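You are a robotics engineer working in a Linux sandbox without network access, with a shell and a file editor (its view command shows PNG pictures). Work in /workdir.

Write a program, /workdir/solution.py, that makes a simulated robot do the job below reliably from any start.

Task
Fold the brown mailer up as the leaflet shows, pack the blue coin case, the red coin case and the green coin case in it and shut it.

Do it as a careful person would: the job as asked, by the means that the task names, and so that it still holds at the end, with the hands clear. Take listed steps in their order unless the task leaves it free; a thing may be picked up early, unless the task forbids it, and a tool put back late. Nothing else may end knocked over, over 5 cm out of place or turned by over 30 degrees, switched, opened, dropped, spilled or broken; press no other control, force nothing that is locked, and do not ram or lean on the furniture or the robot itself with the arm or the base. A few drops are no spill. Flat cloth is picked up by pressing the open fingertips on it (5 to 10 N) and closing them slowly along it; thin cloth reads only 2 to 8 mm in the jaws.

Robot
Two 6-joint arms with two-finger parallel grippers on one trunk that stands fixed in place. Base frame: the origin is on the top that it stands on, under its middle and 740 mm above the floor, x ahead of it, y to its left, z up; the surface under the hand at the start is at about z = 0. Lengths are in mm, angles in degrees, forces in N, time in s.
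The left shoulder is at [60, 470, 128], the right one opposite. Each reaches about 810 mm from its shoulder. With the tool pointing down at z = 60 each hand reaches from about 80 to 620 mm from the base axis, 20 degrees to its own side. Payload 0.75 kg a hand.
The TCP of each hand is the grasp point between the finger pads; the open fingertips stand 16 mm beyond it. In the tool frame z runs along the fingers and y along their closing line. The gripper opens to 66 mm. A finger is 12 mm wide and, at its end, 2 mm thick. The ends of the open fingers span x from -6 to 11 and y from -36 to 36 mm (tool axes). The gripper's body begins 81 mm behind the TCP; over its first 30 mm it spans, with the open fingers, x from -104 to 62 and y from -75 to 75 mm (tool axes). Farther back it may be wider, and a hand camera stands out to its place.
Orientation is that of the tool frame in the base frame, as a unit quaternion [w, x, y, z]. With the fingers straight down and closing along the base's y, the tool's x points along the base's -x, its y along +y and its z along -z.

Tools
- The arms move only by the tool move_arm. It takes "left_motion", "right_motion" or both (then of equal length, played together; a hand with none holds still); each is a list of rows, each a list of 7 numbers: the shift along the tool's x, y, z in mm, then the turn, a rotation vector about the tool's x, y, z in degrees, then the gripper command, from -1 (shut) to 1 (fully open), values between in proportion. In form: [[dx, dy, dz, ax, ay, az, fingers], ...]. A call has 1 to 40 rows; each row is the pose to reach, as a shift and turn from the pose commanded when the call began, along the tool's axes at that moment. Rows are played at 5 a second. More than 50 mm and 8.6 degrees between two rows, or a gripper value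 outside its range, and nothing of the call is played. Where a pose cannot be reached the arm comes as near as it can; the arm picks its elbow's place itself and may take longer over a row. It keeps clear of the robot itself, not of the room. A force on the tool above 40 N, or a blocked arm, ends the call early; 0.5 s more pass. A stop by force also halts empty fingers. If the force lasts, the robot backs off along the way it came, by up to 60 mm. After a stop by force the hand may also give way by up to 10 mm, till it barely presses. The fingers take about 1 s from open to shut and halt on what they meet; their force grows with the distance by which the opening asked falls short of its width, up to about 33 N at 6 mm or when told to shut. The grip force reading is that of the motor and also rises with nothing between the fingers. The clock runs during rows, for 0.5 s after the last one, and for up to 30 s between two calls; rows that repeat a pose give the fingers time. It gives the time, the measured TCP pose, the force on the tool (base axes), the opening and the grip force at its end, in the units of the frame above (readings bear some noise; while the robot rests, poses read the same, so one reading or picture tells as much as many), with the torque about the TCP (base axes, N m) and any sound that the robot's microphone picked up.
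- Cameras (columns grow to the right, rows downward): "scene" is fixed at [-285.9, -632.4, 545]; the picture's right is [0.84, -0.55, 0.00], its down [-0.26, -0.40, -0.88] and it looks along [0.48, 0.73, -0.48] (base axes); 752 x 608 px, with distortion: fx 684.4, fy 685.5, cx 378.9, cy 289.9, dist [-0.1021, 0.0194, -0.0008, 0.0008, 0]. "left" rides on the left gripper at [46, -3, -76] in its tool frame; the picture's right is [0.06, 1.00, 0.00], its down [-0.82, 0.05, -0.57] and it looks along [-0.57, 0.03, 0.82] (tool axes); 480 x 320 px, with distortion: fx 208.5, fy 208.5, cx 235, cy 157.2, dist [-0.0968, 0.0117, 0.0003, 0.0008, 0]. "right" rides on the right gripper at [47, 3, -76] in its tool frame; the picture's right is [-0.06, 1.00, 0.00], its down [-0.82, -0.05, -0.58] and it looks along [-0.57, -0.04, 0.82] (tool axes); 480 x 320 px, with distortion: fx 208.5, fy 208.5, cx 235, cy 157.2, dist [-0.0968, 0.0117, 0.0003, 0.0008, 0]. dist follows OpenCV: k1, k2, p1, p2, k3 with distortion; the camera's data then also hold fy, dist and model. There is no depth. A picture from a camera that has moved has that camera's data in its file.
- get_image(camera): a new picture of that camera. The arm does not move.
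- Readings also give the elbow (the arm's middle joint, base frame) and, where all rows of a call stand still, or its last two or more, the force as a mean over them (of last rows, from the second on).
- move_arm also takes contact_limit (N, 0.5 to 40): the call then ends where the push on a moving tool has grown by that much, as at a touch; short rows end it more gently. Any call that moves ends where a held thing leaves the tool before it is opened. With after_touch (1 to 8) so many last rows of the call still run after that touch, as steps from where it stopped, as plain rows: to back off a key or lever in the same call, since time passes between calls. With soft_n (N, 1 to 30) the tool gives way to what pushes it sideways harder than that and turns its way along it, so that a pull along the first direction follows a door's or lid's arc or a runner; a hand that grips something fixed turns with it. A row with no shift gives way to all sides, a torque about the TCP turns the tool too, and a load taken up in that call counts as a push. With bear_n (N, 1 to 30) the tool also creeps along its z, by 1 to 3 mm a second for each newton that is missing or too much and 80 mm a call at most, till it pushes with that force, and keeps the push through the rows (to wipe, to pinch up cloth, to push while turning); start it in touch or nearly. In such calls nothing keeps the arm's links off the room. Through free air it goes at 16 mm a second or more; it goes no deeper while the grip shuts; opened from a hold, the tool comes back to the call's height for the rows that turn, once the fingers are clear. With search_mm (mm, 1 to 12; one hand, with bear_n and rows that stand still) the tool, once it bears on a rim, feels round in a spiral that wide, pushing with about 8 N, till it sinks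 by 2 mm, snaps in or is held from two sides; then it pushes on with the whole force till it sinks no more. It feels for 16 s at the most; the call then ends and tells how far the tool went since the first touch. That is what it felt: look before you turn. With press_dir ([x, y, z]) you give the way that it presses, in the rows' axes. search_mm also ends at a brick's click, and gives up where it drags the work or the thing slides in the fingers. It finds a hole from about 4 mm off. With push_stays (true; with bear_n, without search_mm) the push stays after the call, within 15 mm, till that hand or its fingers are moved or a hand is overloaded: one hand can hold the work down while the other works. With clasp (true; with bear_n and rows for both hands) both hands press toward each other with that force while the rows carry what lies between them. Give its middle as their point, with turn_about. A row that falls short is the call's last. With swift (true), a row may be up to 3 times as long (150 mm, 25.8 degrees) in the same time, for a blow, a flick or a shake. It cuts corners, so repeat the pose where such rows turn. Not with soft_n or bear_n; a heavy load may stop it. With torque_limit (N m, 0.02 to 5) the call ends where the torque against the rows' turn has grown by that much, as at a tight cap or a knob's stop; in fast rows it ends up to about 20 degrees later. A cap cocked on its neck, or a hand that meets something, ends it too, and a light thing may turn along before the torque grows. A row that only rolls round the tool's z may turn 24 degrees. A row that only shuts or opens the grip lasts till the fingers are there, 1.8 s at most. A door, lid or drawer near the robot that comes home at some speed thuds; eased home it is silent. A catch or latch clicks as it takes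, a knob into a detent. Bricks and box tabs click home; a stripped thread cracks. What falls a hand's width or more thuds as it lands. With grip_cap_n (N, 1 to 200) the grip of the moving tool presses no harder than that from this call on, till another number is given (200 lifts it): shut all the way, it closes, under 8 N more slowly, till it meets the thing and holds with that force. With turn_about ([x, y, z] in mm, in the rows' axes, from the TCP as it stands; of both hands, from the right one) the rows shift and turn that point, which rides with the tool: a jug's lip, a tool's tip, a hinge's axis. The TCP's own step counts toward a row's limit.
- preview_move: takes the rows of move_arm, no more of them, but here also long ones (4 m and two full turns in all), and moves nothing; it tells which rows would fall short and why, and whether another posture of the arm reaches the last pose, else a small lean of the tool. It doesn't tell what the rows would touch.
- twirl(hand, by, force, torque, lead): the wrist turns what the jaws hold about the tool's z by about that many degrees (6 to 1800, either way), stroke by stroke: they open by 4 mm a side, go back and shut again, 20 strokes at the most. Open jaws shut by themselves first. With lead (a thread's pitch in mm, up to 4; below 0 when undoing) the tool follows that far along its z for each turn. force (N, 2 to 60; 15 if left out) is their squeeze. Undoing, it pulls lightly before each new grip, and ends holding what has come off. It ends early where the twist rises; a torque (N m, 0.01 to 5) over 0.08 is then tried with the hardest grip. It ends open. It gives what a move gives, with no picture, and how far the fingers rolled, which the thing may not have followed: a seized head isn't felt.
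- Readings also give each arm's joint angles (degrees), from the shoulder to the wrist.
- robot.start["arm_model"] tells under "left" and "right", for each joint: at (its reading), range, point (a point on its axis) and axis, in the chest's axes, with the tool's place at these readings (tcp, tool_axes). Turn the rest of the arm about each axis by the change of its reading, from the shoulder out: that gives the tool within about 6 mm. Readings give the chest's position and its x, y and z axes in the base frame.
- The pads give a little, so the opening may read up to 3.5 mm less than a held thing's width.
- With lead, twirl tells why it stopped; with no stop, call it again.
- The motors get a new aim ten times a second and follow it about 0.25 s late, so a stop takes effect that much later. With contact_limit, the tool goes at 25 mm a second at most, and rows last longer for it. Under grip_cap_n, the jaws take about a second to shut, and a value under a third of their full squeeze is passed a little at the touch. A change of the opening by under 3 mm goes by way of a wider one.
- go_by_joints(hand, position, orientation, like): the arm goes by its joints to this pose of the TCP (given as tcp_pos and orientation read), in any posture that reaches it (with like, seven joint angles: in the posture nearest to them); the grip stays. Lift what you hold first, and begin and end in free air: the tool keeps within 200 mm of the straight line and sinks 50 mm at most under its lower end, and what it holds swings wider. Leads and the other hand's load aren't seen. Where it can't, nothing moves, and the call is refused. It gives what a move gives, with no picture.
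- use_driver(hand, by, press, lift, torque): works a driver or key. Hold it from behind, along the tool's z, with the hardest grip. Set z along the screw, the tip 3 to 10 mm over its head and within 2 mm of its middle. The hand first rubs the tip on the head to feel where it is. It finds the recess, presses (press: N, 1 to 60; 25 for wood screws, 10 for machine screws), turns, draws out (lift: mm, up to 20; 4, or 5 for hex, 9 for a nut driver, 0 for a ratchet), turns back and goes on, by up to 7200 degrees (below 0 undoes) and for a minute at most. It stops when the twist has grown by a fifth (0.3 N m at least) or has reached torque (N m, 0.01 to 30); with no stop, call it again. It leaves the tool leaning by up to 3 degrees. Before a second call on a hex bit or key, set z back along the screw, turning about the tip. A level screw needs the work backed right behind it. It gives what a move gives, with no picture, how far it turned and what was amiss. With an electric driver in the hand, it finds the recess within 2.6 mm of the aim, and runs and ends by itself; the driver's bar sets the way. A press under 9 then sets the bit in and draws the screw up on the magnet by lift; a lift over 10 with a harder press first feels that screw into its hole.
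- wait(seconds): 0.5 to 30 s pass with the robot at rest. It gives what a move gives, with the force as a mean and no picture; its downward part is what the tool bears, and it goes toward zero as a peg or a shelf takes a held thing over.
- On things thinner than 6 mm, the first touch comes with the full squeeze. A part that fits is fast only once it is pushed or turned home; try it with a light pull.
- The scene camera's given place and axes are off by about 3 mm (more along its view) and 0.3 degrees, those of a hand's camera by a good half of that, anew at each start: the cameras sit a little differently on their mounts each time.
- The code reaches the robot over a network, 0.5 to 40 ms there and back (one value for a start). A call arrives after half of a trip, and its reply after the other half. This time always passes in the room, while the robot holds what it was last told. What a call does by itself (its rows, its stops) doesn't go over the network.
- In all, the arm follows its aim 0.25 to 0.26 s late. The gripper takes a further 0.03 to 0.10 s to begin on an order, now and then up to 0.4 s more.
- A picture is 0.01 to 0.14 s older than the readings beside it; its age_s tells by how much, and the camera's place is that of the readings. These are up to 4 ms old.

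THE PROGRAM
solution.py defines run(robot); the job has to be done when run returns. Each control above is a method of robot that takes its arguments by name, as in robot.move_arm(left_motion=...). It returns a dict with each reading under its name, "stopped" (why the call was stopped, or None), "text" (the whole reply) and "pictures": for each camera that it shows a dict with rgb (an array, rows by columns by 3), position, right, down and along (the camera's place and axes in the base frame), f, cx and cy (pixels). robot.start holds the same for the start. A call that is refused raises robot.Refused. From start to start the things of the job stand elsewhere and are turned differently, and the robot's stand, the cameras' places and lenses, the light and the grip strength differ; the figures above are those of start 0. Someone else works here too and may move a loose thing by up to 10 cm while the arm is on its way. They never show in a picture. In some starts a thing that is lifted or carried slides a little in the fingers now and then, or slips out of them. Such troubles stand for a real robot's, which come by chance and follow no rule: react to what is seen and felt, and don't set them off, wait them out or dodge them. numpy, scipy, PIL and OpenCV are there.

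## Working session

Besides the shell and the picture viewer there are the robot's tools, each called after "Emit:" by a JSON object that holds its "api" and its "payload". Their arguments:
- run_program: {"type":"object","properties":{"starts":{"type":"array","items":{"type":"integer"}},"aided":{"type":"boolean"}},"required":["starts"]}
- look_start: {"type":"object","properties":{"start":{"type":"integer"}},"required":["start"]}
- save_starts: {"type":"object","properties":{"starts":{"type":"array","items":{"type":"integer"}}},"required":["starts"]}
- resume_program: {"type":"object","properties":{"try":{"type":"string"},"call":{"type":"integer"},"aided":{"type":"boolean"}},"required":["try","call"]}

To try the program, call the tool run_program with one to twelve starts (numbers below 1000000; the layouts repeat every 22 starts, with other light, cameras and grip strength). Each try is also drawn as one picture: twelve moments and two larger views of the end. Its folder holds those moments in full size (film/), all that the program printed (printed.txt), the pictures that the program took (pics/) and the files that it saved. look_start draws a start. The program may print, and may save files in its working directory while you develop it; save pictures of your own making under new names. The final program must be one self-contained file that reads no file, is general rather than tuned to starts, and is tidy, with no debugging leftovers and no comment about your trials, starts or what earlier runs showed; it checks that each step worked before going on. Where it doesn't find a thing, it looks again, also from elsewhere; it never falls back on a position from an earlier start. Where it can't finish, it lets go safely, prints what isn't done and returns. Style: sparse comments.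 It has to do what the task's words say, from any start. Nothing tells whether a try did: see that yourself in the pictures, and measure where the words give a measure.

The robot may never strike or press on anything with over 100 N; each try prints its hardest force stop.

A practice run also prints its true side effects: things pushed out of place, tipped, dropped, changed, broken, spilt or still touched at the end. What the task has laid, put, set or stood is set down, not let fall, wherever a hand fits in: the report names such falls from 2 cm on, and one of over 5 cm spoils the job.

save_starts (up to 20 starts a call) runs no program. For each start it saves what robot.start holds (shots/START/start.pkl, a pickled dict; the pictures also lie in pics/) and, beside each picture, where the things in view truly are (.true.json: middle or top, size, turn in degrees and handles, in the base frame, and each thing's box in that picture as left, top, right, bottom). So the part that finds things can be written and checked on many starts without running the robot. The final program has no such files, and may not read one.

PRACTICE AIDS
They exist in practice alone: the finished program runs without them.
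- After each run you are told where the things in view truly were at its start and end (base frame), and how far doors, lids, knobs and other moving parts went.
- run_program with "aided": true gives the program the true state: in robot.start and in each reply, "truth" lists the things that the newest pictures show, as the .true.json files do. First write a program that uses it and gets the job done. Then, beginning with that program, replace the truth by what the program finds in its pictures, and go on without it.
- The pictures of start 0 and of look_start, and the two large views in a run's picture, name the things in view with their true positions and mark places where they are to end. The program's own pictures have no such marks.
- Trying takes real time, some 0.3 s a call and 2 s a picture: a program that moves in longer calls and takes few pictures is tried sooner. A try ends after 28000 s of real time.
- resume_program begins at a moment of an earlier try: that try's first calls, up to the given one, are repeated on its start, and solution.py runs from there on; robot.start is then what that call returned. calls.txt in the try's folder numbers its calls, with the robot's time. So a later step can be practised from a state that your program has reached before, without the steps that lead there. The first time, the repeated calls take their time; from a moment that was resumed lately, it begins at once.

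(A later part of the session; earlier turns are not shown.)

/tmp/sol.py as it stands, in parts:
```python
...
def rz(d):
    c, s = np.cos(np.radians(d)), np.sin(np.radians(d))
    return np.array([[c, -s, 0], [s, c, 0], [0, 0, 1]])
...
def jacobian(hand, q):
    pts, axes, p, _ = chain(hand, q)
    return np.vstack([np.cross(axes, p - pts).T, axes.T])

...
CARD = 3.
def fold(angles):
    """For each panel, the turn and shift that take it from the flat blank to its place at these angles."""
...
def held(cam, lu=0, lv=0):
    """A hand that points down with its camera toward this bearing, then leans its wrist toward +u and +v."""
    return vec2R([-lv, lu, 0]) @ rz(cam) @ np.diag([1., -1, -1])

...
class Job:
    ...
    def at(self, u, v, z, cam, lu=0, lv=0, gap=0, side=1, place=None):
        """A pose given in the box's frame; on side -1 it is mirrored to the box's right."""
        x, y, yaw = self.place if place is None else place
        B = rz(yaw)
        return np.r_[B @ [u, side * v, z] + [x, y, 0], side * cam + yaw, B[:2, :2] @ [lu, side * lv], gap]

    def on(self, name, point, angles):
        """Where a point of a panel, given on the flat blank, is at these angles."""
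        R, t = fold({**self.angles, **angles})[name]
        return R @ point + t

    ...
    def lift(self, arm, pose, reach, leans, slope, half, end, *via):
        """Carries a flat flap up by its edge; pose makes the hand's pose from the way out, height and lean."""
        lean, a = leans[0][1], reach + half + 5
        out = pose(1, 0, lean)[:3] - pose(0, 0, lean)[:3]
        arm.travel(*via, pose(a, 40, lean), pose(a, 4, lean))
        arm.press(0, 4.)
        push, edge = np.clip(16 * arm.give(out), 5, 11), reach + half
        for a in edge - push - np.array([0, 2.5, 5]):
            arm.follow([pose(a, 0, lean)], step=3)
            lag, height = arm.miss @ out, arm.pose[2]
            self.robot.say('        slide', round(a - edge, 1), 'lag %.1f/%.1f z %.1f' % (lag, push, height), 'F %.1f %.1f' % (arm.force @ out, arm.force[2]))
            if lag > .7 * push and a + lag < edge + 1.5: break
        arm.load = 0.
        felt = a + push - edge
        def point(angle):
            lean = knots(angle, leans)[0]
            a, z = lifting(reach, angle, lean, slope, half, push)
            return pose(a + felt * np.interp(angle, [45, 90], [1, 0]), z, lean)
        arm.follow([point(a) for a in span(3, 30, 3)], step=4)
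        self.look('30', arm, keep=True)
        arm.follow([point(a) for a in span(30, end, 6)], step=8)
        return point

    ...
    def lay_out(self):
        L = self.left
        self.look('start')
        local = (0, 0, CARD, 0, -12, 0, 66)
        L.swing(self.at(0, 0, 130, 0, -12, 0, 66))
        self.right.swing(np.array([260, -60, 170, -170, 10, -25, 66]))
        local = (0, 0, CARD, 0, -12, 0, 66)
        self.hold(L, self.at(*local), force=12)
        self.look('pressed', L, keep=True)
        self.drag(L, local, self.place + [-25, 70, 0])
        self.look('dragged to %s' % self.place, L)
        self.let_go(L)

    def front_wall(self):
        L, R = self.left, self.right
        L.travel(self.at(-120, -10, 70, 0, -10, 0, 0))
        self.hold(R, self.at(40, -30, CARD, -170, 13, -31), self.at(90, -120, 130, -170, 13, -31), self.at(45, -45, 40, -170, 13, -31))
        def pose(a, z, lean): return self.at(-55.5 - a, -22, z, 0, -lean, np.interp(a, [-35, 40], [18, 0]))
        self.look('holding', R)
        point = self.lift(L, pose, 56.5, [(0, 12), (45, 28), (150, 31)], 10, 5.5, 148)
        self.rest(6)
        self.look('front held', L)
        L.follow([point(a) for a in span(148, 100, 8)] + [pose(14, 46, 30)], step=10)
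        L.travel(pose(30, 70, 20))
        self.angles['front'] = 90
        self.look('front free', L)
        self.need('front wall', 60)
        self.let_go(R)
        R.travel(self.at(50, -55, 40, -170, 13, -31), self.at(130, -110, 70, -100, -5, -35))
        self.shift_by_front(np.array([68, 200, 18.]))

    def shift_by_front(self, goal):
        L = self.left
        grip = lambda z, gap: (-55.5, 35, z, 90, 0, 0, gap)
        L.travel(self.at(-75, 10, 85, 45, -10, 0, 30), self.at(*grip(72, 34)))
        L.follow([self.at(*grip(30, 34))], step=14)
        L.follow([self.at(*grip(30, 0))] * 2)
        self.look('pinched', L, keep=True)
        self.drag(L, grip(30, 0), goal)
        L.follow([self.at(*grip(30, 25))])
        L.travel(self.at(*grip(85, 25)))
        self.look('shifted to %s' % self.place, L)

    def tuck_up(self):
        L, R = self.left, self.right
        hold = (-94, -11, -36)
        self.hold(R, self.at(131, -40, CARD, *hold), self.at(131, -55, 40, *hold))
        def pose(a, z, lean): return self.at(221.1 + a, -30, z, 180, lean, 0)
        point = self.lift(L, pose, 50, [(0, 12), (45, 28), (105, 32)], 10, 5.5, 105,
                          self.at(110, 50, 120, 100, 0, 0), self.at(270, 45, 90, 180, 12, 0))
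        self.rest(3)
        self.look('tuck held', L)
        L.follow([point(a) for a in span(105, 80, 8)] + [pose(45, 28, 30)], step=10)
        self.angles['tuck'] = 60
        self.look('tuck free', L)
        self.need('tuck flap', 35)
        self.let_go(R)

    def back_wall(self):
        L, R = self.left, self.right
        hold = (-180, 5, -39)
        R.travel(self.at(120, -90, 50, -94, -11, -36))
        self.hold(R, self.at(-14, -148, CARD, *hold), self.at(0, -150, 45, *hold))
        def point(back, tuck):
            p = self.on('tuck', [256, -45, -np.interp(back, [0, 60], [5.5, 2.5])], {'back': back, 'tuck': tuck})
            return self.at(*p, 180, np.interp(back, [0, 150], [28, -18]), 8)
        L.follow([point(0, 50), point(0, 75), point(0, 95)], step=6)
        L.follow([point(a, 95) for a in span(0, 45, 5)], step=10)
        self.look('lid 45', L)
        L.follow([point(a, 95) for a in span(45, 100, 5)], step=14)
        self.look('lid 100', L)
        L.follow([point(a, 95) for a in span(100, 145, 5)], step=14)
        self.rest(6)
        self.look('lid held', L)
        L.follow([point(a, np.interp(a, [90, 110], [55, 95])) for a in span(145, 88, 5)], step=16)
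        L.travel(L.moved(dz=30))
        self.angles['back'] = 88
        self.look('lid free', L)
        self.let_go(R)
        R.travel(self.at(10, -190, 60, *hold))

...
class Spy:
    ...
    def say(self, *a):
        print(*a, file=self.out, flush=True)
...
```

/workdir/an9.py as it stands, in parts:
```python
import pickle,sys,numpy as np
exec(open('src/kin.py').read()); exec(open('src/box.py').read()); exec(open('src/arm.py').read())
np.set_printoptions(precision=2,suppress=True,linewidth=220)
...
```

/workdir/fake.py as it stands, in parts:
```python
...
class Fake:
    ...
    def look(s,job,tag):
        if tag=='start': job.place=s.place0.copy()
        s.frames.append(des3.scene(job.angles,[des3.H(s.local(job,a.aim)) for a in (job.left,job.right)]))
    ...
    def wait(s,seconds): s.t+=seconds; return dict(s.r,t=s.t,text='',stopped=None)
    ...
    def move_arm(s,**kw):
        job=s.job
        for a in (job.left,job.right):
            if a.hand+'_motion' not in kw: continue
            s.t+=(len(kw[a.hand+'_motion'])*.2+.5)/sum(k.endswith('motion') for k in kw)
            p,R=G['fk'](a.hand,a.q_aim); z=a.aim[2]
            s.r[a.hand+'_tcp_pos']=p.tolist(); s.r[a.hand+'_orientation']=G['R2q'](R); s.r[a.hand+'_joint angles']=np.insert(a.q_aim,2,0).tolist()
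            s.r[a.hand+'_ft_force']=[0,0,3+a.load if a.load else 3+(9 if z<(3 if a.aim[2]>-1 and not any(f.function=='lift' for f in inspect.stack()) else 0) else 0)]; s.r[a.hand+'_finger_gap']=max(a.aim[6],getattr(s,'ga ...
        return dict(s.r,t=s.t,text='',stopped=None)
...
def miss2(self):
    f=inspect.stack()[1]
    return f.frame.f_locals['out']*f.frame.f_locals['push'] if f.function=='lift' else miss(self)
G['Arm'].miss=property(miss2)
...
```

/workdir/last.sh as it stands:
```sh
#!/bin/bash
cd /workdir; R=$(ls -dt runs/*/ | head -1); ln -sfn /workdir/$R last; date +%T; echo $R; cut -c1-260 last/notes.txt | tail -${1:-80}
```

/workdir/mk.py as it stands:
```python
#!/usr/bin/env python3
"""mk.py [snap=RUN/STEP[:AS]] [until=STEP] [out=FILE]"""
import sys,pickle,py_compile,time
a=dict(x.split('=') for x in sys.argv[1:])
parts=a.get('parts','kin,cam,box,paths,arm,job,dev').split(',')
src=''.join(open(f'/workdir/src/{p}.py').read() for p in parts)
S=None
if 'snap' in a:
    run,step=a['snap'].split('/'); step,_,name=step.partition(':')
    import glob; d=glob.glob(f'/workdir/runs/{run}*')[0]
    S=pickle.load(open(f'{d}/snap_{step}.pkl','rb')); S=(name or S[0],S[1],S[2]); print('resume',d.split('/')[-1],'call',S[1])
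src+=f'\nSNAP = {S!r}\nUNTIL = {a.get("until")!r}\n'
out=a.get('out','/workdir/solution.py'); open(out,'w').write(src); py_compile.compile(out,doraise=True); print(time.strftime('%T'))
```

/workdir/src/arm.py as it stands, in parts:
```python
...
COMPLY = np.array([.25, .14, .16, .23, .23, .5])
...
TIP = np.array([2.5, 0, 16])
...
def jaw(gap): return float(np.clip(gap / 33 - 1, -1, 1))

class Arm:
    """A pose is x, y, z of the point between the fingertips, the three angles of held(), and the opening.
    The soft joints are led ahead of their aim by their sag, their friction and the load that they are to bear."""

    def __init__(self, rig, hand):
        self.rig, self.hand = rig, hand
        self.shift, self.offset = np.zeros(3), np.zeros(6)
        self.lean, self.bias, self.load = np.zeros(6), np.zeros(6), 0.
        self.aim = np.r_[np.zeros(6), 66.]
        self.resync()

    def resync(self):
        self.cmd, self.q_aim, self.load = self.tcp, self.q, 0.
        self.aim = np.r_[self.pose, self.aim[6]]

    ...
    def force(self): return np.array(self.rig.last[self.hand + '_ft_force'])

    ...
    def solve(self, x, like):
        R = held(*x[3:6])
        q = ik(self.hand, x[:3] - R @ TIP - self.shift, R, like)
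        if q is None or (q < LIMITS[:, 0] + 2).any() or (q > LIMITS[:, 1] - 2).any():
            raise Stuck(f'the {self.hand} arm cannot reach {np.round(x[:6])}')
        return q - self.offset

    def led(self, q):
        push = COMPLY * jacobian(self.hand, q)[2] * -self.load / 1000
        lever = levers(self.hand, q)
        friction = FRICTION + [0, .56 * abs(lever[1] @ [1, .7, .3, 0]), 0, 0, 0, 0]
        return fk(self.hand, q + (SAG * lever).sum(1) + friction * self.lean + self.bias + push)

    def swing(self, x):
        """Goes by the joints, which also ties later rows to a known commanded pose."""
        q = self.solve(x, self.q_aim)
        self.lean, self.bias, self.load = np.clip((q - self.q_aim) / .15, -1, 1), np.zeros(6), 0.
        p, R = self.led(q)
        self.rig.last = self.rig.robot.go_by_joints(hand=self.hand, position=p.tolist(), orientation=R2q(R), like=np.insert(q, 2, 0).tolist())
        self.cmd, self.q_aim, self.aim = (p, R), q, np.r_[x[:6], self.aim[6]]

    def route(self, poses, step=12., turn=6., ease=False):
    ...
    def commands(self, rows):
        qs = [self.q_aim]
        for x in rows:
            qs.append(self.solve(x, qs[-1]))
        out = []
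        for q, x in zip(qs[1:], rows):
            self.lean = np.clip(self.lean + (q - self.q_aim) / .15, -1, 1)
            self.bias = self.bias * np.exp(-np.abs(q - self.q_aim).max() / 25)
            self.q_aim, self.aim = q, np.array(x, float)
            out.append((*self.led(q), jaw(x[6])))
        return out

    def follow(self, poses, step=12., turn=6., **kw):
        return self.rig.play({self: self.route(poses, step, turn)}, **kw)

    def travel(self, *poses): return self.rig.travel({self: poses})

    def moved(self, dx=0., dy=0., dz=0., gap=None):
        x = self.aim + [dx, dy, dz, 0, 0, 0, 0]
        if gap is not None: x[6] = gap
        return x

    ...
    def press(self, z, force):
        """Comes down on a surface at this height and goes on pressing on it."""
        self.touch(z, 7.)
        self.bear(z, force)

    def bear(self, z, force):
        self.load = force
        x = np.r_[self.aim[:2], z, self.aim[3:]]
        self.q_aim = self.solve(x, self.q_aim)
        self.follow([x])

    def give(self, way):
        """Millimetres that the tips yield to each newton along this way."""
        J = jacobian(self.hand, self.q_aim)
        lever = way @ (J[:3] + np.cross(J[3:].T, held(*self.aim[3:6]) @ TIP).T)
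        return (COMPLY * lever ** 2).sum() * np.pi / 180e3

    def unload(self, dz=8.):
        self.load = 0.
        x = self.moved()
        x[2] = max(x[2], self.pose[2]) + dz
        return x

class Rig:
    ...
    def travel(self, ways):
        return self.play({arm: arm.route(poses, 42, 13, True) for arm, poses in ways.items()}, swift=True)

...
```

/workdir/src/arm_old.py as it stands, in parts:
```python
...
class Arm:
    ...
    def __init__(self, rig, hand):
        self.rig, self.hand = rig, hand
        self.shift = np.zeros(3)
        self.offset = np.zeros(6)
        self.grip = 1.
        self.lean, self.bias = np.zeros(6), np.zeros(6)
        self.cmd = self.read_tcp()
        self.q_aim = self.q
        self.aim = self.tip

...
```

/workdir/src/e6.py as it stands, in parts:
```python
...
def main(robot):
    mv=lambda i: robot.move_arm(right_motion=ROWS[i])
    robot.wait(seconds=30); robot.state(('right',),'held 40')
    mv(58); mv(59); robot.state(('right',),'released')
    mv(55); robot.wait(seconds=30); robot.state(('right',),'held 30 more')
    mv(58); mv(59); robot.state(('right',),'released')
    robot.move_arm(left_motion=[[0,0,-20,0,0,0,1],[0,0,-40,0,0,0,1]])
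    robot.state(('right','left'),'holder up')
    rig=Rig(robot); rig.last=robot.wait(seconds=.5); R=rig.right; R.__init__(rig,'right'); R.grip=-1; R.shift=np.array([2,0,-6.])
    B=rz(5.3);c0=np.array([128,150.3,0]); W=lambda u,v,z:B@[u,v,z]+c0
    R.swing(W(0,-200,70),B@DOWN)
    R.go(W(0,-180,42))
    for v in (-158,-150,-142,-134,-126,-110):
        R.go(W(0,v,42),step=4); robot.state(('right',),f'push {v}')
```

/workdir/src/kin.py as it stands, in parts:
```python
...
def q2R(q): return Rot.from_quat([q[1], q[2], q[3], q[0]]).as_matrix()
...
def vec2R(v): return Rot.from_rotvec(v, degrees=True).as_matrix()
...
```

```bash
cd /workdir && python3 - <<'EOF'
import re
s=open('src/arm.py').read()
s=s.replace('''    """A pose is x, y, z of the point between the fingertips, the three angles of held(), and the opening.
    The soft joints are led ahead of their aim by their sag, their friction and the load that they are to bear."""''','''    """A pose is x, y, z of the point between the fingertips, the three angles of held(), the opening and the force
    that the tips are to exert. The soft joints are led ahead of their aim by their sag, their friction and that force."""''')
s=s.replace('''        self.lean, self.bias, self.load = np.zeros(6), np.zeros(6), 0.
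        self.aim = np.r_[np.zeros(6), 66.]''','''        self.lean, self.bias = np.zeros(6), np.zeros(6)
        self.aim = np.r_[np.zeros(6), 66., 0, 0, 0]''')
s=s.replace('''        self.cmd, self.q_aim, self.load = self.tcp, self.q, 0.
        self.aim = np.r_[self.pose, self.aim[6]]''','''        self.cmd, self.q_aim = self.tcp, self.q
        self.aim = np.r_[self.pose, self.aim[6], 0, 0, 0]''')
s=s.replace('''    def led(self, q):
        push = COMPLY * jacobian(self.hand, q)[2] * -self.load / 1000
''','''    def led(self, q, load=(0, 0, 0)):
        push = COMPLY * (load @ jacobian(self.hand, q)[:3]) / 1000
''')
s=s.replace("self.lean, self.bias, self.load = np.clip((q - self.q_aim) / .15, -1, 1), np.zeros(6), 0.","self.lean, self.bias = np.clip((q - self.q_aim) / .15, -1, 1), np.zeros(6)")
s=s.replace("np.r_[x[:6], self.aim[6]]\n","np.r_[x[:6], self.aim[6], 0, 0, 0]\n")
s=s.replace("out.append((*self.led(q), jaw(x[6])))","out.append((*self.led(q, x[7:]), jaw(x[6])))")
s=s.replace('''        x = self.aim + [dx, dy, dz, 0, 0, 0, 0]
''','''        x = self.aim.copy()
        x[:3] += dx, dy, dz
''')
s=s.replace('''        self.load = force
        x = np.r_[self.aim[:2], z, self.aim[3:]]
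''','''        x = np.r_[self.aim[:2], z, self.aim[3:9], -force]
''')
s=s.replace('''        self.load = 0.
        x = self.moved()
        x[2] = max(x[2], self.pose[2]) + dz
''','''        x = self.moved()
        x[2], x[7:] = max(x[2], self.pose[2]) + dz, 0
''')
open('src/arm.py','w').write(s)
s=open('fake.py').read()
s=s.replace("3+a.load if a.load else 3+(9 if z<(3 if a.aim[2]>-1 and not any(f.function=='lift' for f in inspect.stack()) else 0) else 0)","3-a.aim[9] if a.aim[9] else 3+(9 if any(f.function=='touch' and z<f.frame.f_locals['z'] for f in inspect.stack()) else 0)")
s=s.replace("f.frame.f_locals['out']*f.frame.f_locals['push'] if f.function=='lift'","f.frame.f_locals['out']*9 if f.function=='lift'")
open('fake.py','w').write(s)
EOF
cat > src/job.py <<'EOF'

def knots(x, table):
    table = np.array(table, float)
    return [np.interp(x, table[:, 0], column) for column in table[:, 1:].T]

def span(a, b, step): return np.linspace(a, b, int(np.ceil(abs(b - a) / step)) + 1)

def cs(deg): return np.array([np.cos(np.radians(deg)), np.sin(np.radians(deg))])

def loaded(x, force): return np.r_[x[:7], force]

def by_finger(x, way):
    """Moves a pose so that the inner edge of the finger that lies toward this way comes to its point."""
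    y = held(*x[3:6])[:, 1]
    return np.r_[x[:3] - y * np.sign(y @ way) * x[6] / 2, x[3:]]

class Job:
    def __init__(self, robot):
        self.robot, self.rig = robot, Rig(robot)
        self.left, self.right = self.rig.left, self.rig.right
        self.place = np.zeros(3)
        self.angles = {}

    def at(self, u, v, z, cam, lu=0, lv=0, gap=0, side=1, place=None):
        """A pose given in the box's frame; on side -1 it is mirrored to the box's right."""
        x, y, yaw = self.place if place is None else place
        B = rz(yaw)
        return np.r_[B @ [u, side * v, z] + [x, y, 0], side * cam + yaw, B[:2, :2] @ [lu, side * lv], gap, 0, 0, 0]

    def way(self, u, v, z=0): return rz(self.place[2]) @ [u, v, z]

    def on(self, name, point, angles):
        """Where a point of a panel, given on the flat blank, is at these angles."""
        R, t = fold({**self.angles, **angles})[name]
        return R @ point + t

    def hold(self, arm, pose, *via, force=20.):
        above = pose.copy()
        above[2] += 4
        arm.travel(*via, above)
        arm.press(pose[2], force)

    def let_go(self, arm):
        arm.follow([arm.unload()], step=6)

    def drag(self, arm, local, goal):
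        start = self.place.copy()
        arm.follow([loaded(self.at(*local, place=start + (goal - start) * t), arm.aim[7:])
                    for t in np.linspace(0, 1, 9)[1:]], step=10, turn=4)
        self.place = np.array(goal, float)

    def lift(self, arm, pose, reach, end, *via):
        """Raises a flat flap. The outer finger's tip pushes on its edge and takes it up by friction, then gets behind it.
        pose makes the hand's pose from the way out of the crease, the height, the outward lean and the opening."""
        out = pose(1, 0, 0, 0)[:3] - pose(0, 0, 0, 0)[:3]
        up = np.array([0, 0, 1.])
        def tip(a, z, lean=18, gap=30): return by_finger(pose(a, z, lean, gap), out)
        arm.travel(*via, tip(reach + 7, 40), tip(reach + 7, 5))
        arm.press(tip(0, .6)[2], 3.)
        push = np.clip(14 * arm.give(out), 6, 12)
        for a in reach - push - np.array([0, 3, 6]):
            arm.follow([loaded(tip(a, .6), -3 * up)], step=3)
            lag = arm.miss @ out
            self.robot.say('        slide', round(a - reach, 1), 'lag %.1f/%.1f z %.1f' % (lag, push, arm.pose[2]), 'F %.1f %.1f' % (arm.force @ out, arm.force[2]))
            if lag > .7 * push: break
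        felt = a + lag - reach
        def arc(r, angle, lean, gap, force=0):
            c, s = cs(angle)
            x = tip(felt * np.interp(angle, [45, 90], [1, 0]) + r * c + .9 * s, 1.5 + r * s - .9 * c, lean, gap)
            return loaded(x, -force * (c * out + s * up) + min(force, 3) * (c * up - s * out))
        arm.aim = arc(reach, 0, 18, 30, 11)
        arm.q_aim = arm.solve(arm.aim, arm.q_aim)
        arm.follow([arc(reach - 1, a, 18 + a / 6, 30, 11) for a in span(3, 48, 3)], step=4)
        self.look('48', arm, keep=True)
        arm.follow([arc(reach + 4, a, 30 - a / 10, 40 - a / 5) for a in span(42, 10, 6)], step=7)
        self.look('released', arm, keep=True)
        def behind(angle): return arc(reach - 13, angle, 30, np.interp(angle, [40, 90], [38, 26]))
        arm.follow([arc(reach - 8, 10, 30, 38)] + [behind(a) for a in span(16, end, 6)], step=8)
        return behind

    def rest(self, seconds): self.rig.last = self.robot.wait(seconds=seconds)

    def lay_out(self):
        L = self.left
        self.look('start')
        local = (0, 0, CARD, 0, -12, 0, 66)
        L.swing(self.at(0, 0, 130, 0, -12, 0, 66))
        self.right.swing(np.array([260, -60, 170, -170, 10, -25, 66]))
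        self.hold(L, self.at(*local), force=12)
        self.drag(L, local, self.place + [-25, 70, 0])
        self.look('dragged to %s' % self.place, L)
        self.let_go(L)

    def front_wall(self):
        L, R = self.left, self.right
        L.travel(self.at(-110, -10, 90, 45, -10, 0, 30))
        self.hold(R, self.at(40, -30, CARD, -170, 13, -31), self.at(90, -120, 130, -170, 13, -31), self.at(45, -45, 40, -170, 13, -31))
        def pose(a, z, lean, gap): return self.at(-55.5 - a, -27, z, 90, -lean, 0, gap)
        self.look('holding', R)
        behind = self.lift(L, pose, 56.5, 148)
        self.rest(6)
        self.look('front held', L)
        L.follow([behind(a) for a in span(148, 84, 8)], step=10)
        L.travel(self.at(-70, -10, 85, 90, -15, 0, 34))
        self.angles['front'] = 90
        self.look('front free', L)
        self.need('front wall', 60)
        self.let_go(R)
        R.travel(self.at(50, -55, 40, -170, 13, -31), self.at(130, -110, 70, -100, -5, -35))
        self.shift_by_front(np.array([68, 200, 18.]))

    def shift_by_front(self, goal):
        L = self.left
        grip = lambda z, gap: (-55.5, 35, z, 90, 0, 0, gap)
        L.travel(self.at(*grip(72, 34)))
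        L.follow([self.at(*grip(30, 34))], step=14)
        L.follow([self.at(*grip(30, 0))] * 2)
        self.look('pinched', L, keep=True)
        self.drag(L, grip(30, 0), goal)
        L.follow([self.at(*grip(30, 25))])
        L.travel(self.at(*grip(85, 25)))
        self.look('shifted to %s' % self.place, L)

    def tuck_up(self):
        L, R = self.left, self.right
        hold = (-94, -11, -36)
        self.hold(R, self.at(131, -40, CARD, *hold), self.at(131, -55, 40, *hold))
        def pose(a, z, lean, gap): return self.at(221.1 + a, -20, z, 90, lean, 0, gap)
        behind = self.lift(L, pose, 50, 110, self.at(110, 50, 120, 90, 0, 0, 30), self.at(270, 20, 90, 90, 12, 0, 30))
        self.rest(3)
        self.look('tuck held', L)
        L.follow([behind(a) for a in span(110, 55, 8)], step=10)
        L.travel(pose(50, 70, 30, 26))
        self.angles['tuck'] = 62
        self.look('tuck free', L)
        self.need('tuck flap', 35)
        self.let_go(R)

    def back_wall(self):
        L, R = self.left, self.right
        hold = (-180, 5, -39)
        R.travel(self.at(120, -90, 50, -94, -11, -36))
        self.hold(R, self.at(-14, -148, CARD, *hold), self.at(0, -150, 45, *hold))
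        def point(back, tuck):
            p = self.on('tuck', [256, -45, -np.interp(back, [0, 60], [5.5, 2.5])], {'back': back, 'tuck': tuck})
            return self.at(*p, 180, np.interp(back, [0, 150], [32, -18]), 8)
        L.travel(self.at(300, -30, 70, 135, 30, 4), point(0, 25))
        L.follow([point(0, 50), point(3, 72)], step=6)
        L.follow([point(a, 75) for a in span(5, 45, 5)], step=10)
        self.look('lid 45', L)
        L.follow([point(a, 75) for a in span(45, 100, 5)], step=14)
        self.look('lid 100', L)
        L.follow([point(a, 75) for a in span(100, 148, 5)], step=14)
        self.rest(6)
        self.look('lid held', L)
        L.follow([point(a, np.interp(a, [90, 110], [55, 75])) for a in span(148, 88, 5)], step=16)
        L.travel(L.moved(dz=30))
        self.angles['back'] = 88
        self.look('lid free', L)
        self.let_go(R)
        R.travel(self.at(10, -190, 60, *hold))

    STEPS = ('lay_out', 'front_wall', 'tuck_up', 'back_wall')
EOF
sed -i "s/'kin,cam,box,paths,arm,job,dev'/'kin,cam,box,arm,job,dev'/" mk.py
python3 fake.py 2>&1 | tail -40
```

```text
  t=51 shift_by_front<front_wall swift n=4 L:front/f-1=10@0
  t=57 lift<tuck_up swift n=13 hands/big=10@7
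  t=69 lift<tuck_up  n=10 hands/rail=6@9
== lay_out 0 0.0
== front_wall 9 11.3
== tuck_up 35 52.79999999999998
== back_wall 53 78.1
== end 69 110.6
```

```bash
cd /workdir && grep -n "221.1 + a" src/job.py && sed -i 's/self.at(221.1 + a, -20, z, 90, lean, 0, gap)/self.at(221.1 + a, -5, z, 90, lean, 4, gap)/; s/self.at(110, 50, 120, 90, 0, 0, 30), self.at(270, 20, 90, 90, 12, 0, 30)/self.at(110, 65, 125, 90, 0, 5, 30), self.at(265, 40, 95, 90, 12, 5, 30)/' src/job.py && python3 fake.py 2>&1 | tail -20; ./mk.py
```

```text
128:        def pose(a, z, lean, gap): return self.at(221.1 + a, -20, z, 90, lean, 0, gap)
  t=51 shift_by_front<front_wall swift n=4 L:front/f-1=10@0
  t=69 lift<tuck_up  n=10 hands/rail=6@9
  t=74 tuck_up  n=4 hands/rail=12@0
== lay_out 0 0.0
== front_wall 9 11.3
== tuck_up 35 52.79999999999998
== back_wall 53 78.1
== end 69 110.6

22:13:53
```

```bash
cd /workdir && sed -i 's/hold = (-94, -11, -36)/hold = (-94, -15, -38)/; s/self.hold(R, self.at(131, -40, CARD, \*hold), self.at(131, -55, 40, \*hold))/self.hold(R, self.at(135, -45, CARD, *hold), self.at(131, -60, 40, *hold))/; s/self.at(120, -90, 50, -94, -11, -36)/self.at(120, -90, 50, -94, -15, -38)/' src/job.py && python3 fake.py 2>&1 | tail -20; ./mk.py
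```

```text
  t=51 shift_by_front<front_wall swift n=4 L:front/f-1=10@0
  t=69 lift<tuck_up  n=10 hands/rail=11@9
== lay_out 0 0.0
== front_wall 9 11.3
== tuck_up 35 52.79999999999998
== back_wall 53 78.1
== end 69 110.6

22:14:02
```

Emit:
{"api": "run_program", "payload": {"starts": [7], "aided": true}}

```text
start 7: the program ran to its end; ended at 47 s after 46 calls; force stops 0; side effects: sale mailer is still touched; picture: runs/020_start7/film.png
truly, at the start (base frame, mm): brown mailer middle [127.0, 150.0, 2.0], turned -85.0 degrees; blue coin case middle [214.0, -195.0, 12.0], turned 118.0 degrees; brown mailer inside top [131.0, 151.0, 3.0], turned -85.0 degrees; red coin case middle [137.0, -232.0, 12.0], turned 110.0 degrees; green coin case middle [60.0, -268.0, 12.0], turned 121.0 degrees; brown mailer right lid wing middle [305.0, 63.0, 2.0], turned to -0.0 degrees (shut 90.0, open 0.0); brown mailer right back ear middle [221.0, 44.0, 2.0], turned to -0.0 degrees (shut 90.0, open 0.0); brown tray middle [460.0, -230.0, 15.0], turned -90.0 degrees; brown mailer right wall top middle [142.0, -4.0, 2.0], turned to -0.0 degrees (shut 90.0, open 0.0); brown mailer right outer wall middle [139.0, 28.0, 2.0], turned to 0.0 degrees (shut 90.0, open 0.0); brown mailer right inner wall middle [145.0, -35.0, 2.0], turned to -0.0 degrees (shut 90.0, open 0.0); brown mailer lid middle [294.0, 166.0, 2.0], turned to 0.4 degrees (shut 90.0, open 0.0); brown mailer back wall middle [212.0, 158.0, 2.0], turned to 0.2 degrees (shut 90.0, open 0.0); red cloth middle [432.0, 130.0, 10.0], its own corners [[385.0, 322.0, 1.0], [374.0, -63.0, 1.0], [503.0, -63.0, 1.0], [478.0, 325.0, 2.0]], 41% lying open; brown mailer tuck flap middle [373.0, 173.0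, 3.0], turned to 0.1 degrees (shut 90.0, open 0.0); grey goods tray middle [137.0, -232.0, 6.0], turned 115.0 degrees
truly, at the end (base frame, mm): brown mailer middle [114.0, 201.0, 2.0], turned -91.0 degrees; blue coin case middle [214.0, -195.0, 12.0], turned 118.0 degrees; brown mailer inside top [118.0, 201.0, 3.0], turned -91.0 degrees; red coin case middle [137.0, -232.0, 12.0], turned 110.0 degrees; green coin case middle [60.0, -268.0, 12.0], turned 121.0 degrees; brown mailer back wall middle [198.0, 200.0, 2.0], turned to 0.1 degrees (shut 90.0, open 0.0); brown mailer right back ear middle [194.0, 85.0, 2.0], turned to 0.3 degrees (shut 90.0, open 0.0); brown mailer right outer wall middle [111.0, 79.0, 2.0], turned to 0.4 degrees (shut 90.0, open 0.0); brown mailer front wall middle [29.0, 203.0, 2.0], turned to -0.0 degrees (shut 90.0, open 0.0); brown mailer right wall top middle [110.0, 47.0, 2.0], turned to -0.0 degrees (shut 90.0, open 0.0); brown mailer lid middle [281.0, 198.0, 2.0], turned to 0.6 degrees (shut 90.0, open 0.0); brown mailer right lid wing middle [279.0, 94.0, 2.0], turned to -0.0 degrees (shut 90.0, open 0.0); brown mailer right front ear middle [28.0, 89.0, 2.0], turned to 0.0 degrees (shut 90.0, open 0.0); brown mailer right inner wall middle [109.0, 15.0, 2.0], turned to -0.0 degrees (shut 90.0, open 0.0); brown mailer left front ear middle [33.0, 318.0, 2.0], turned to 0.2 degrees (shut 90.0, open 0.0); brown mailer left back ear middle [199.0, 314.0, 2.0], turned to 0.0 degrees (shut 90.0, open 0.0)
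truly, parts that move: brown mailer right lid wing turns from 90 (shut) to 0 (open) degrees: -0 at the start, -0 to -0 on the way, -0 at the end; brown mailer right back ear turns from 90 (shut) to 0 (open) degrees: -0 at the start, -0 to 0.3 on the way, 0.3 at the end; brown mailer right wall top turns from 90 (shut) to 0 (open) degrees: -0 at the start, -0 to -0 on the way, -0 at the end; brown mailer right outer wall turns from 90 (shut) to 0 (open) degrees: 0 at the start, 0 to 0.4 on the way, 0.4 at the end; brown mailer right inner wall turns from 90 (shut) to 0 (open) degrees: -0 at the start, -0 to -0 on the way, -0 at the end; brown mailer lid turns from 90 (shut) to 0 (open) degrees: 0.4 at the start, 0.4 to 0.6 on the way, 0.6 at the end; brown mailer back wall turns from 90 (shut) to 0 (open) degrees: 0.2 at the start, 0 to 0.2 on the way, 0.1 at the end; brown mailer tuck flap turns from 90 (shut) to 0 (open) degrees: 0.1 at the start, 0.1 to 0.1 on the way, 0.1 at the end
ERROR
```

```bash
cd /workdir && ./last.sh 120
```

```text
22:17:13
runs/020_start7/
== lay_out 0 0.0
[1] start t=0.0 [127.0, 150.0, 2.0] -85.0 0 
[12] dragged to [102. 220.   5.] t=11.1 [112.0, 201.0, 2.0] -90.0 0 
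       l tip [ 1.4 -0.7  2.8] miss [ 1.4 -0.7 -0.2] F [ 1.  -8.3  0.9] gap 66.0 shift [ 0.   0.  -3.1]
== front_wall 13 12.1
[22] holding t=20.1 [111.0, 203.0, 2.0] -91.0 0 
       l tip [-110.1  -11.7   89.7] miss [-0.1 -1.7 -0.3] F [ 1.9  3.6 -0.2] gap 30.0 shift [ 0.   0.  -3.1]
       r tip [ 38.1 -27.1   2.9] miss [-1.9  2.9 -0.1] F [ 4.3 13.4 16. ] gap 0.1 shift [ 2.   0.  -7.2]
        slide -8.1 lag 9.4/8.1 z 5.2 F 14.3 0.1
[32] 48 t=30.6 [114.0, 202.0, 2.0] -91.0 0 
       l tip [-76.7 -25.4  47.7] miss [ 4.3  1.6 -1.1] F [ 0.1  1.5 -4.2] gap 30.0 shift [ 0.   0.  -2.5]
       r tip [ 42.1 -30.6   2.7] miss [ 0.5  0.7 -0.3] F [ 0.6 -1.  16.1] gap 0.1 shift [ 2.   0.  -7.2]
[35] released t=32.9 [114.0, 202.0, 2.0] -91.0 0 
       l tip [-100.7  -27.6   20.4] miss [-0.7 -0.6  0.1] F [0.1 1.2 3.6] gap 38.0 shift [ 0.   0.  -2.5]
       r tip [ 42.1 -30.7   2.7] miss [ 0.5  0.6 -0.3] F [ 0.4  0.3 16.5] gap 0.1 shift [ 2.   0.  -7.2]
[39] front held t=43.0 [114.0, 202.0, 2.0] -91.0 0 
       l tip [ -6.9 -25.7  30.5] miss [ 0.9  1.3 -1.3] F [-0.4  0.4  1.7] gap 26.0 shift [ 0.   0.  -2.5]
       r tip [ 41.9 -30.7   2.7] miss [ 0.4  0.6 -0.3] F [ 1.8  0.9 16.9] gap 0.1 shift [ 2.   0.  -7.2]
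[43] front free t=47.1 [114.0, 201.0, 2.0] -91.0 0 
       l tip [-70.2 -10.7  86.1] miss [-0.2 -0.7  1.1] F [-0.4 -1.8 -5.3] gap 34.2 shift [ 0.   0.  -2.5]
       r tip [ 38.8 -29.9   2.7] miss [ 0.3  0.5 -0.3] F [ 1.3  1.6 17.5] gap 0.1 shift [ 2.   0.  -7.2]
Traceback (most recent call last):
  File "solution.py", line 575, in run
    getattr(job, s)()
    ~~~~~~~~~~~~~~~^^
  File "solution.py", line 453, in front_wall
    self.need('front wall', 60)
    ~~~~~~~~~^^^^^^^^^^^^^^^^^^
  File "solution.py", line 555, in dev_need
    if hasattr(self, 'seen') and name in self.seen and self.seen[name]['now'] < least: raise Stuck(name + ' did not fold')
                                                                                       ^^^^^^^^^^^^^^^^^^^^^^^^^^^^^^^^^^^
<run_path>.Stuck: front wall did not fold

[46] error t=47.1 [114.0, 201.0, 2.0] -91.0 0 
       l tip [-70.2 -10.7  86.1] miss [-0.2 -0.7  1.1] F [-0.4 -1.8 -5.3] gap 34.2 shift [ 0.   0.  -2.5]
       r tip [ 38.8 -29.9   2.7] miss [ 0.3  0.5 -0.3] F [ 1.3  1.6 17.5] gap 0.1 shift [ 2.   0.  -7.2]
```

```bash
cd /workdir && cat > an10.py <<'EOF'
import pickle,sys,glob,numpy as np
exec(open('src/kin.py').read()); exec(open('src/box.py').read()); exec(open('src/arm.py').read())
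np.set_printoptions(precision=1,suppress=True,linewidth=220)
run,H,a,b=sys.argv[1],sys.argv[2],int(sys.argv[3]),int(sys.argv[4])
L=pickle.load(open(glob.glob(f'runs/{run}*/log.pkl')[0],'rb'))
for i,(name,kw,r) in enumerate(L):
    if name!='move_arm' or not a<=i<=b or H+'_motion' not in kw: continue
    R=q2R(r[H+'_orientation']); m=np.array(kw[H+'_motion'])
    print(i,'t',r['t'],'tip',np.array(r[H+'_tcp_pos'])+R@TIP,'F',np.array(r[H+'_ft_force']),'gap',r[H+'_finger_gap'])
    for x in m[:8]: print('      ',R@(x[:3]+vec2R(x[3:6])@TIP-TIP),R@x[3:6],round(x[6],2))
EOF
python3 an10.py 020 left 26 31; python3 an10.py 019 left 13 27
```

```text
26 t 24.2 tip [  4.2 178.1   7.9] F [-2.6 -0.7  6.1] gap 29.9
       [-0.   0.  -1.5] [ 0.  0. -0.] -0.09
27 t 24.9 tip [  4.1 178.1   7.8] F [-2.2  2.  13.1] gap 29.4
       [-0.   0.  -1.5] [ 0.  0. -0.] -0.09
28 t 25.6 tip [  3.9 178.1   7.7] F [-4.3 -0.8 15.7] gap 29.3
       [0.2 0.8 0.1] [ 0.2 -0.1  0. ] -0.09
29 t 27.4 tip [ 11.5 178.    7.7] F [-14.4  -6.2   0.1] gap 31.3
       [ 3.8 -1.9  4.1] [-0.6  0.3 -0. ] -0.09
       [ 5.8 -3.5  8.1] [-1.4  0.6 -0. ] -0.09
       [ 8.2 -3.8  9. ] [-1.6  0.7  0. ] -0.09
       [10.7 -3.9  8.9] [-1.5  0.6 -0. ] -0.09
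       [13.2 -3.9  8.9] [-1.5  0.6 -0. ] -0.09
       [15.7 -4.   8.8] [-1.5  0.6 -0. ] -0.09
30 t 30.6 tip [ 33.9 179.   50.2] F [ 0.1  1.5 -4.2] gap 30.0
       [-6.1 -4.6  7.1] [-0.7 -0.9  0.7] -0.09
       [-7.5 -5.4 11. ] [-0.8 -1.4  0.7] -0.09
       [-7.4 -5.2 14.5] [-0.8 -2.1  0.7] -0.09
       [-7.2 -5.  18.1] [-0.7 -2.7  0.7] -0.09
       [-6.8 -4.8 21.6] [-0.7 -3.3  0.7] -0.09
       [-6.1 -4.6 25. ] [-0.7 -3.9  0.7] -0.09
       [-5.3 -4.4 28.4] [-0.6 -4.6  0.7] -0.09
       [-4.2 -4.3 31.8] [-0.6 -5.2  0.7] -0.09
13 t 24.2 tip [  5.7 176.    7.8] F [-3.3 -3.   9.1] gap 29.8
       [-0.   0.  -1.5] [ 0.  0. -0.] -0.09
14 t 24.9 tip [  5.6 176.    7.8] F [-1.8 -0.2 11.9] gap 29.5
       [ 0.2  0.9 -1.2] [ 0.2 -0.   0. ] -0.09
15 t 26.2 tip [ 10.4 175.7   7.7] F [-12.4  -7.1  -1.3] gap 30.8
       [ 4.1 -2.1  4.7] [-0.7  0.3 -0. ] -0.09
       [ 6.4 -3.8  9.2] [-1.6  0.7 -0. ] -0.09
       [ 9.3 -3.9  9.1] [-1.6  0.6 -0. ] -0.09
       [12.2 -3.9  9. ] [-1.6  0.6 -0. ] -0.09
18 t 27.2 tip [ 11.6 176.6   8.9] F [-9.1 -2.  -4.8] gap 30.8
       [-0.3 -1.3  2.7] [-0.2  0.   0.1] -0.09
       [-0.5 -2.   4.4] [-0.2  0.   0.2] -0.09
21 t 28.2 tip [ 11.9 176.6  10.7] F [-8.2  1.6 -6.9] gap 30.8
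       [-0.6 -1.5  2. ] [-0.2  0.1  0. ] -0.09
       [-1.3 -3.   4.1] [-0.4  0.3  0.1] -0.09
24 t 29.3 tip [ 12.3 176.5  14.4] F [-9.   1.8 -6.3] gap 31.0
       [-0.4 -1.1  1.6] [-0.2  0.1  0. ] -0.09
       [-0.4 -1.1  2.6] [-0.1  0.1  0.1] -0.09
       [-0.3 -1.1  3.6] [-0.1  0.1  0.1] -0.09
27 t 31.3 tip [  4.5 175.   10. ] F [2.8 5.  0.1] gap 30.1
       [  1.7   6.  -14.2] [ 1.8 -0.7  0.1] -0.09
       [  2.6   9.2 -18.5] [ 2.2 -0.9 -0. ] -0.09
       [ -3.    5.6 -16.2] [ 1.7 -0.7 -0.1] -0.09
       [ -6.9   4.  -14.9] [ 1.6 -0.6  0. ] -0.09
       [ -9.9   4.1 -14.8] [ 1.6 -0.6  0. ] -0.09
       [-12.9   4.2 -14.6] [ 1.6 -0.6  0. ] -0.09
       [-15.9   4.3 -14.4] [ 1.6 -0.6  0. ] -0.09
```

```bash
cd /workdir && python3 - <<'EOF'
s=open('src/job.py').read()
a=s.index("        felt = a + lag - reach"); b=s.index("        self.look('48'")
s=s[:a]+'''        felt = a + lag - reach
        def arc(r, angle, lean, gap, preload=0):
            c, s = cs(angle)
            return tip(felt * np.interp(angle, [45, 90], [1, 0]) - preload + r * c + .9 * s, 1.5 + r * s - .9 * c, lean, gap)
        arm.follow([arc(reach, a, 18, 30, push + 1) for a in span(2, 12, 2)], step=2.5)
        self.look('12', arm, keep=True)
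        arm.follow([arc(reach, a, 18, 30, push + 1) for a in span(15, 45, 3)], step=4)
'''+s[b:]
s=s.replace("arc(reach + 4, a, 30 - a / 10, 40 - a / 5) for a in span(42, 10, 6)","arc(reach + 4, a, 33 - a / 3, 40 - a / 5) for a in span(40, 10, 6)")
open('src/job.py','w').write(s)
EOF
./mk.py snap=020/front_wall
```

```text
resume 020_start7 call 13
22:17:55
```

Emit:
{"api": "resume_program", "payload": {"try": "020_start7", "call": 13, "aided": true}}

```text
start 7: the program ran to its end; ended at 47 s after 36 calls; force stops 0; side effects: sale mailer is still touched; picture: runs/021_start7/film.png
truly, at the start (base frame, mm): brown mailer middle [127.0, 150.0, 2.0], turned -85.0 degrees; blue coin case middle [214.0, -195.0, 12.0], turned 118.0 degrees; brown mailer inside top [131.0, 151.0, 3.0], turned -85.0 degrees; red coin case middle [137.0, -232.0, 12.0], turned 110.0 degrees; green coin case middle [60.0, -268.0, 12.0], turned 121.0 degrees; brown mailer right lid wing middle [305.0, 63.0, 2.0], turned to -0.0 degrees (shut 90.0, open 0.0); brown mailer right back ear middle [221.0, 44.0, 2.0], turned to -0.0 degrees (shut 90.0, open 0.0); brown tray middle [460.0, -230.0, 15.0], turned -90.0 degrees; brown mailer right wall top middle [142.0, -4.0, 2.0], turned to -0.0 degrees (shut 90.0, open 0.0); brown mailer right outer wall middle [139.0, 28.0, 2.0], turned to 0.0 degrees (shut 90.0, open 0.0); brown mailer right inner wall middle [145.0, -35.0, 2.0], turned to -0.0 degrees (shut 90.0, open 0.0); brown mailer lid middle [294.0, 166.0, 2.0], turned to 0.4 degrees (shut 90.0, open 0.0); brown mailer back wall middle [212.0, 158.0, 2.0], turned to 0.2 degrees (shut 90.0, open 0.0); red cloth middle [432.0, 130.0, 10.0], its own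 corners [[385.0, 322.0, 1.0], [374.0, -63.0, 1.0], [503.0, -63.0, 1.0], [478.0, 325.0, 2.0]], 41% lying open; brown mailer tuck flap middle [373.0, 173.0, 3.0], turned to 0.1 degrees (shut 90.0, open 0.0); grey goods tray middle [137.0, -232.0, 6.0], turned 115.0 degrees
truly, at the end (base frame, mm): brown mailer middle [113.0, 202.0, 2.0], turned -91.0 degrees; blue coin case middle [214.0, -195.0, 12.0], turned 118.0 degrees; brown mailer inside top [117.0, 202.0, 3.0], turned -91.0 degrees; red coin case middle [137.0, -232.0, 12.0], turned 110.0 degrees; green coin case middle [60.0, -268.0, 12.0], turned 121.0 degrees; brown mailer back wall middle [198.0, 200.0, 2.0], turned to 0.2 degrees (shut 90.0, open 0.0); brown mailer right back ear middle [194.0, 86.0, 2.0], turned to 0.2 degrees (shut 90.0, open 0.0); brown mailer right outer wall middle [111.0, 79.0, 2.0], turned to 0.1 degrees (shut 90.0, open 0.0); brown mailer front wall middle [29.0, 203.0, 2.0], turned to 0.2 degrees (shut 90.0, open 0.0); brown mailer right wall top middle [110.0, 47.0, 2.0], turned to -0.0 degrees (shut 90.0, open 0.0); brown mailer lid middle [280.0, 199.0, 2.0], turned to 0.3 degrees (shut 90.0, open 0.0); brown mailer right lid wing middle [279.0, 95.0, 2.0], turned to -0.0 degrees (shut 90.0, open 0.0); brown mailer right front ear middle [28.0, 89.0, 2.0], turned to 0.0 degrees (shut 90.0, open 0.0); brown mailer right inner wall middle [109.0, 15.0, 2.0], turned to -0.0 degrees (shut 90.0, open 0.0); brown mailer left front ear middle [32.0, 318.0, 2.0], turned to 0.0 degrees (shut 90.0, open 0.0); brown mailer left back ear middle [198.0, 314.0, 2.0], turned to 0.0 degrees (shut 90.0, open 0.0)
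truly, parts that move: brown mailer right lid wing turns from 90 (shut) to 0 (open) degrees: -0 at the start, -0 to -0 on the way, -0 at the end; brown mailer right back ear turns from 90 (shut) to 0 (open) degrees: -0 at the start, -0 to 0.2 on the way, 0.2 at the end; brown mailer right wall top turns from 90 (shut) to 0 (open) degrees: -0 at the start, -0 to -0 on the way, -0 at the end; brown mailer right outer wall turns from 90 (shut) to 0 (open) degrees: 0 at the start, 0 to 0.1 on the way, 0.1 at the end; brown mailer right inner wall turns from 90 (shut) to 0 (open) degrees: -0 at the start, -0 to -0 on the way, -0 at the end; brown mailer lid turns from 90 (shut) to 0 (open) degrees: 0.4 at the start, 0.3 to 0.6 on the way, 0.3 at the end; brown mailer back wall turns from 90 (shut) to 0 (open) degrees: 0.2 at the start, 0 to 0.4 on the way, 0.2 at the end; brown mailer tuck flap turns from 90 (shut) to 0 (open) degrees: 0.1 at the start, 0.1 to 0.1 on the way, 0.1 at the end
ERROR
```

```bash
cd /workdir && ./last.sh 120
```

```text
22:20:42
runs/021_start7/
== front_wall 13 12.1
[22] holding t=20.0 [111.0, 203.0, 2.0] -91.0 0 
       l tip [-110.2  -11.3   89.3] miss [-0.2 -1.3 -0.7] F [ 2.3  3.7 -0.9] gap 29.9 shift [ 0.   0.  -3.1]
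       r tip [ 37.8 -27.9   2.9] miss [-2.2  2.1 -0.1] F [ 0.3  4.9 14.4] gap 0.2 shift [ 2.   0.  -7.4]
        slide -8.1 lag 10.0/8.1 z 5.2 F 14.9 1.4
[32] 12 t=28.8 [113.0, 202.0, 2.0] -91.0 0 
       l tip [-96.3 -26.6  15.5] miss [-6.8  0.4 -1.5] F [-1.9  1.7 -5.1] gap 30.0 shift [ 0.   0.  -2.4]
       r tip [ 41.7 -30.3   2.5] miss [ 0.2  1.  -0.5] F [ 0.2  2.7 16.2] gap 0.2 shift [ 2.   0.  -7.4]
[35] 48 t=31.1 [113.0, 202.0, 2.0] -91.0 0 
       l tip [-74.7 -28.5  45.1] miss [ 0.  -1.5 -0.3] F [-0.1  0.3 -5.4] gap 30.0 shift [ 0.   0.  -2.4]
       r tip [ 41.7 -30.3   2.5] miss [ 0.2  1.  -0.5] F [ 1.3  1.7 17.1] gap 0.2 shift [ 2.   0.  -7.4]
[38] released t=32.9 [113.0, 202.0, 2.0] -91.0 0 
       l tip [-100.5  -27.1   20.7] miss [ 0.1 -0.1  0.2] F [2.8 5.2 0.7] gap 37.9 shift [ 0.   0.  -2.4]
       r tip [ 41.7 -30.3   2.5] miss [ 0.2  1.  -0.5] F [ 1.6  1.5 16.6] gap 0.2 shift [ 2.   0.  -7.4]
[42] front held t=42.9 [113.0, 202.0, 2.0] -91.0 0 
       l tip [ -6.9 -24.8  30.6] miss [ 0.9  2.2 -1.2] F [-0.9  0.6  3.2] gap 25.7 shift [ 0.   0.  -2.4]
       r tip [ 41.6 -30.5   2.5] miss [ 0.   0.8 -0.5] F [ 1.2  2.7 17.7] gap 0.2 shift [ 2.   0.  -7.4]
[46] front free t=46.5 [113.0, 202.0, 2.0] -91.0 0 
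       l tip [-70.2 -11.   86.2] miss [-0.2 -1.   1.2] F [-0.5  0.4 -6.1] gap 33.9 shift [ 0.   0.  -2.4]
       r tip [ 39.5 -29.5   2.5] miss [-0.1  0.8 -0.5] F [ 0.8  1.6 17.9] gap 0.2 shift [ 2.   0.  -7.4]
Traceback (most recent call last):
  File "solution.py", line 574, in run
    getattr(job, s)()
    ~~~~~~~~~~~~~~~^^
  File "solution.py", line 452, in front_wall
    self.need('front wall', 60)
    ~~~~~~~~~^^^^^^^^^^^^^^^^^^
  File "solution.py", line 554, in dev_need
    if hasattr(self, 'seen') and name in self.seen and self.seen[name]['now'] < least: raise Stuck(name + ' did not fold')
                                                                                       ^^^^^^^^^^^^^^^^^^^^^^^^^^^^^^^^^^^
<run_path>.Stuck: front wall did not fold

[49] error t=46.5 [113.0, 202.0, 2.0] -91.0 0 
       l tip [-70.2 -11.   86.2] miss [-0.2 -1.   1.2] F [-0.5  0.4 -6.1] gap 33.9 shift [ 0.   0.  -2.4]
       r tip [ 39.5 -29.5   2.5] miss [-0.1  0.8 -0.5] F [ 0.8  1.6 17.9] gap 0.2 shift [ 2.   0.  -7.4]
```

```bash
cd /workdir && python3 an10.py 021 left 13 18; sed -n 1,5p last/calls.txt
```

```text
13 t 24.1 tip [  4.3 178.    7.8] F [-1.7 -0.3  6.1] gap 29.8
       [-0.   0.  -1.5] [ 0.  0. -0.] -0.09
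14 t 24.8 tip [  4.2 178.    7.7] F [-2.   0.9 13.5] gap 29.5
       [-0.   0.  -1.5] [ 0.  0. -0.] -0.09
15 t 25.5 tip [  4.2 178.    7.7] F [-1.6  1.7 12.1] gap 29.4
       [ 0.2  0.8 -0. ] [ 0.2 -0.1  0. ] -0.09
16 t 27.3 tip [ 10.9 177.6   7.6] F [-15.   -4.1   1.4] gap 31.5
       [ 3.8 -1.9  4.1] [-0.6  0.3 -0. ] -0.09
       [ 5.7 -3.5  8.2] [-1.4  0.6 -0. ] -0.09
       [ 8.1 -3.8  9. ] [-1.5  0.7 -0. ] -0.09
       [10.7 -3.9  8.9] [-1.5  0.6 -0. ] -0.09
       [13.2 -3.9  8.9] [-1.5  0.6 -0. ] -0.09
       [15.7 -4.   8.8] [-1.5  0.6 -0. ] -0.09
17 t 28.8 tip [ 14.2 178.1  17.9] F [-1.9  1.7 -5.1] gap 30.0
       [-3.2 -3.8  5.7] [-0.5  0.2  0. ] -0.09
       [-4.1 -6.   9.3] [-0.8  0.4  0.1] -0.09
       [-3.7 -6.  11.7] [-0.8  0.4  0.2] -0.09
       [-3.1 -6.  14.1] [-0.8  0.4  0.3] -0.09
       [-2.3 -6.  16.5] [-0.8  0.4  0.3] -0.09
1 0.0 s get_image
2 2.7 s go_by_joints
3 3.9 s go_by_joints
4 5.4 s move_arm
5 6.1 s move_arm
```

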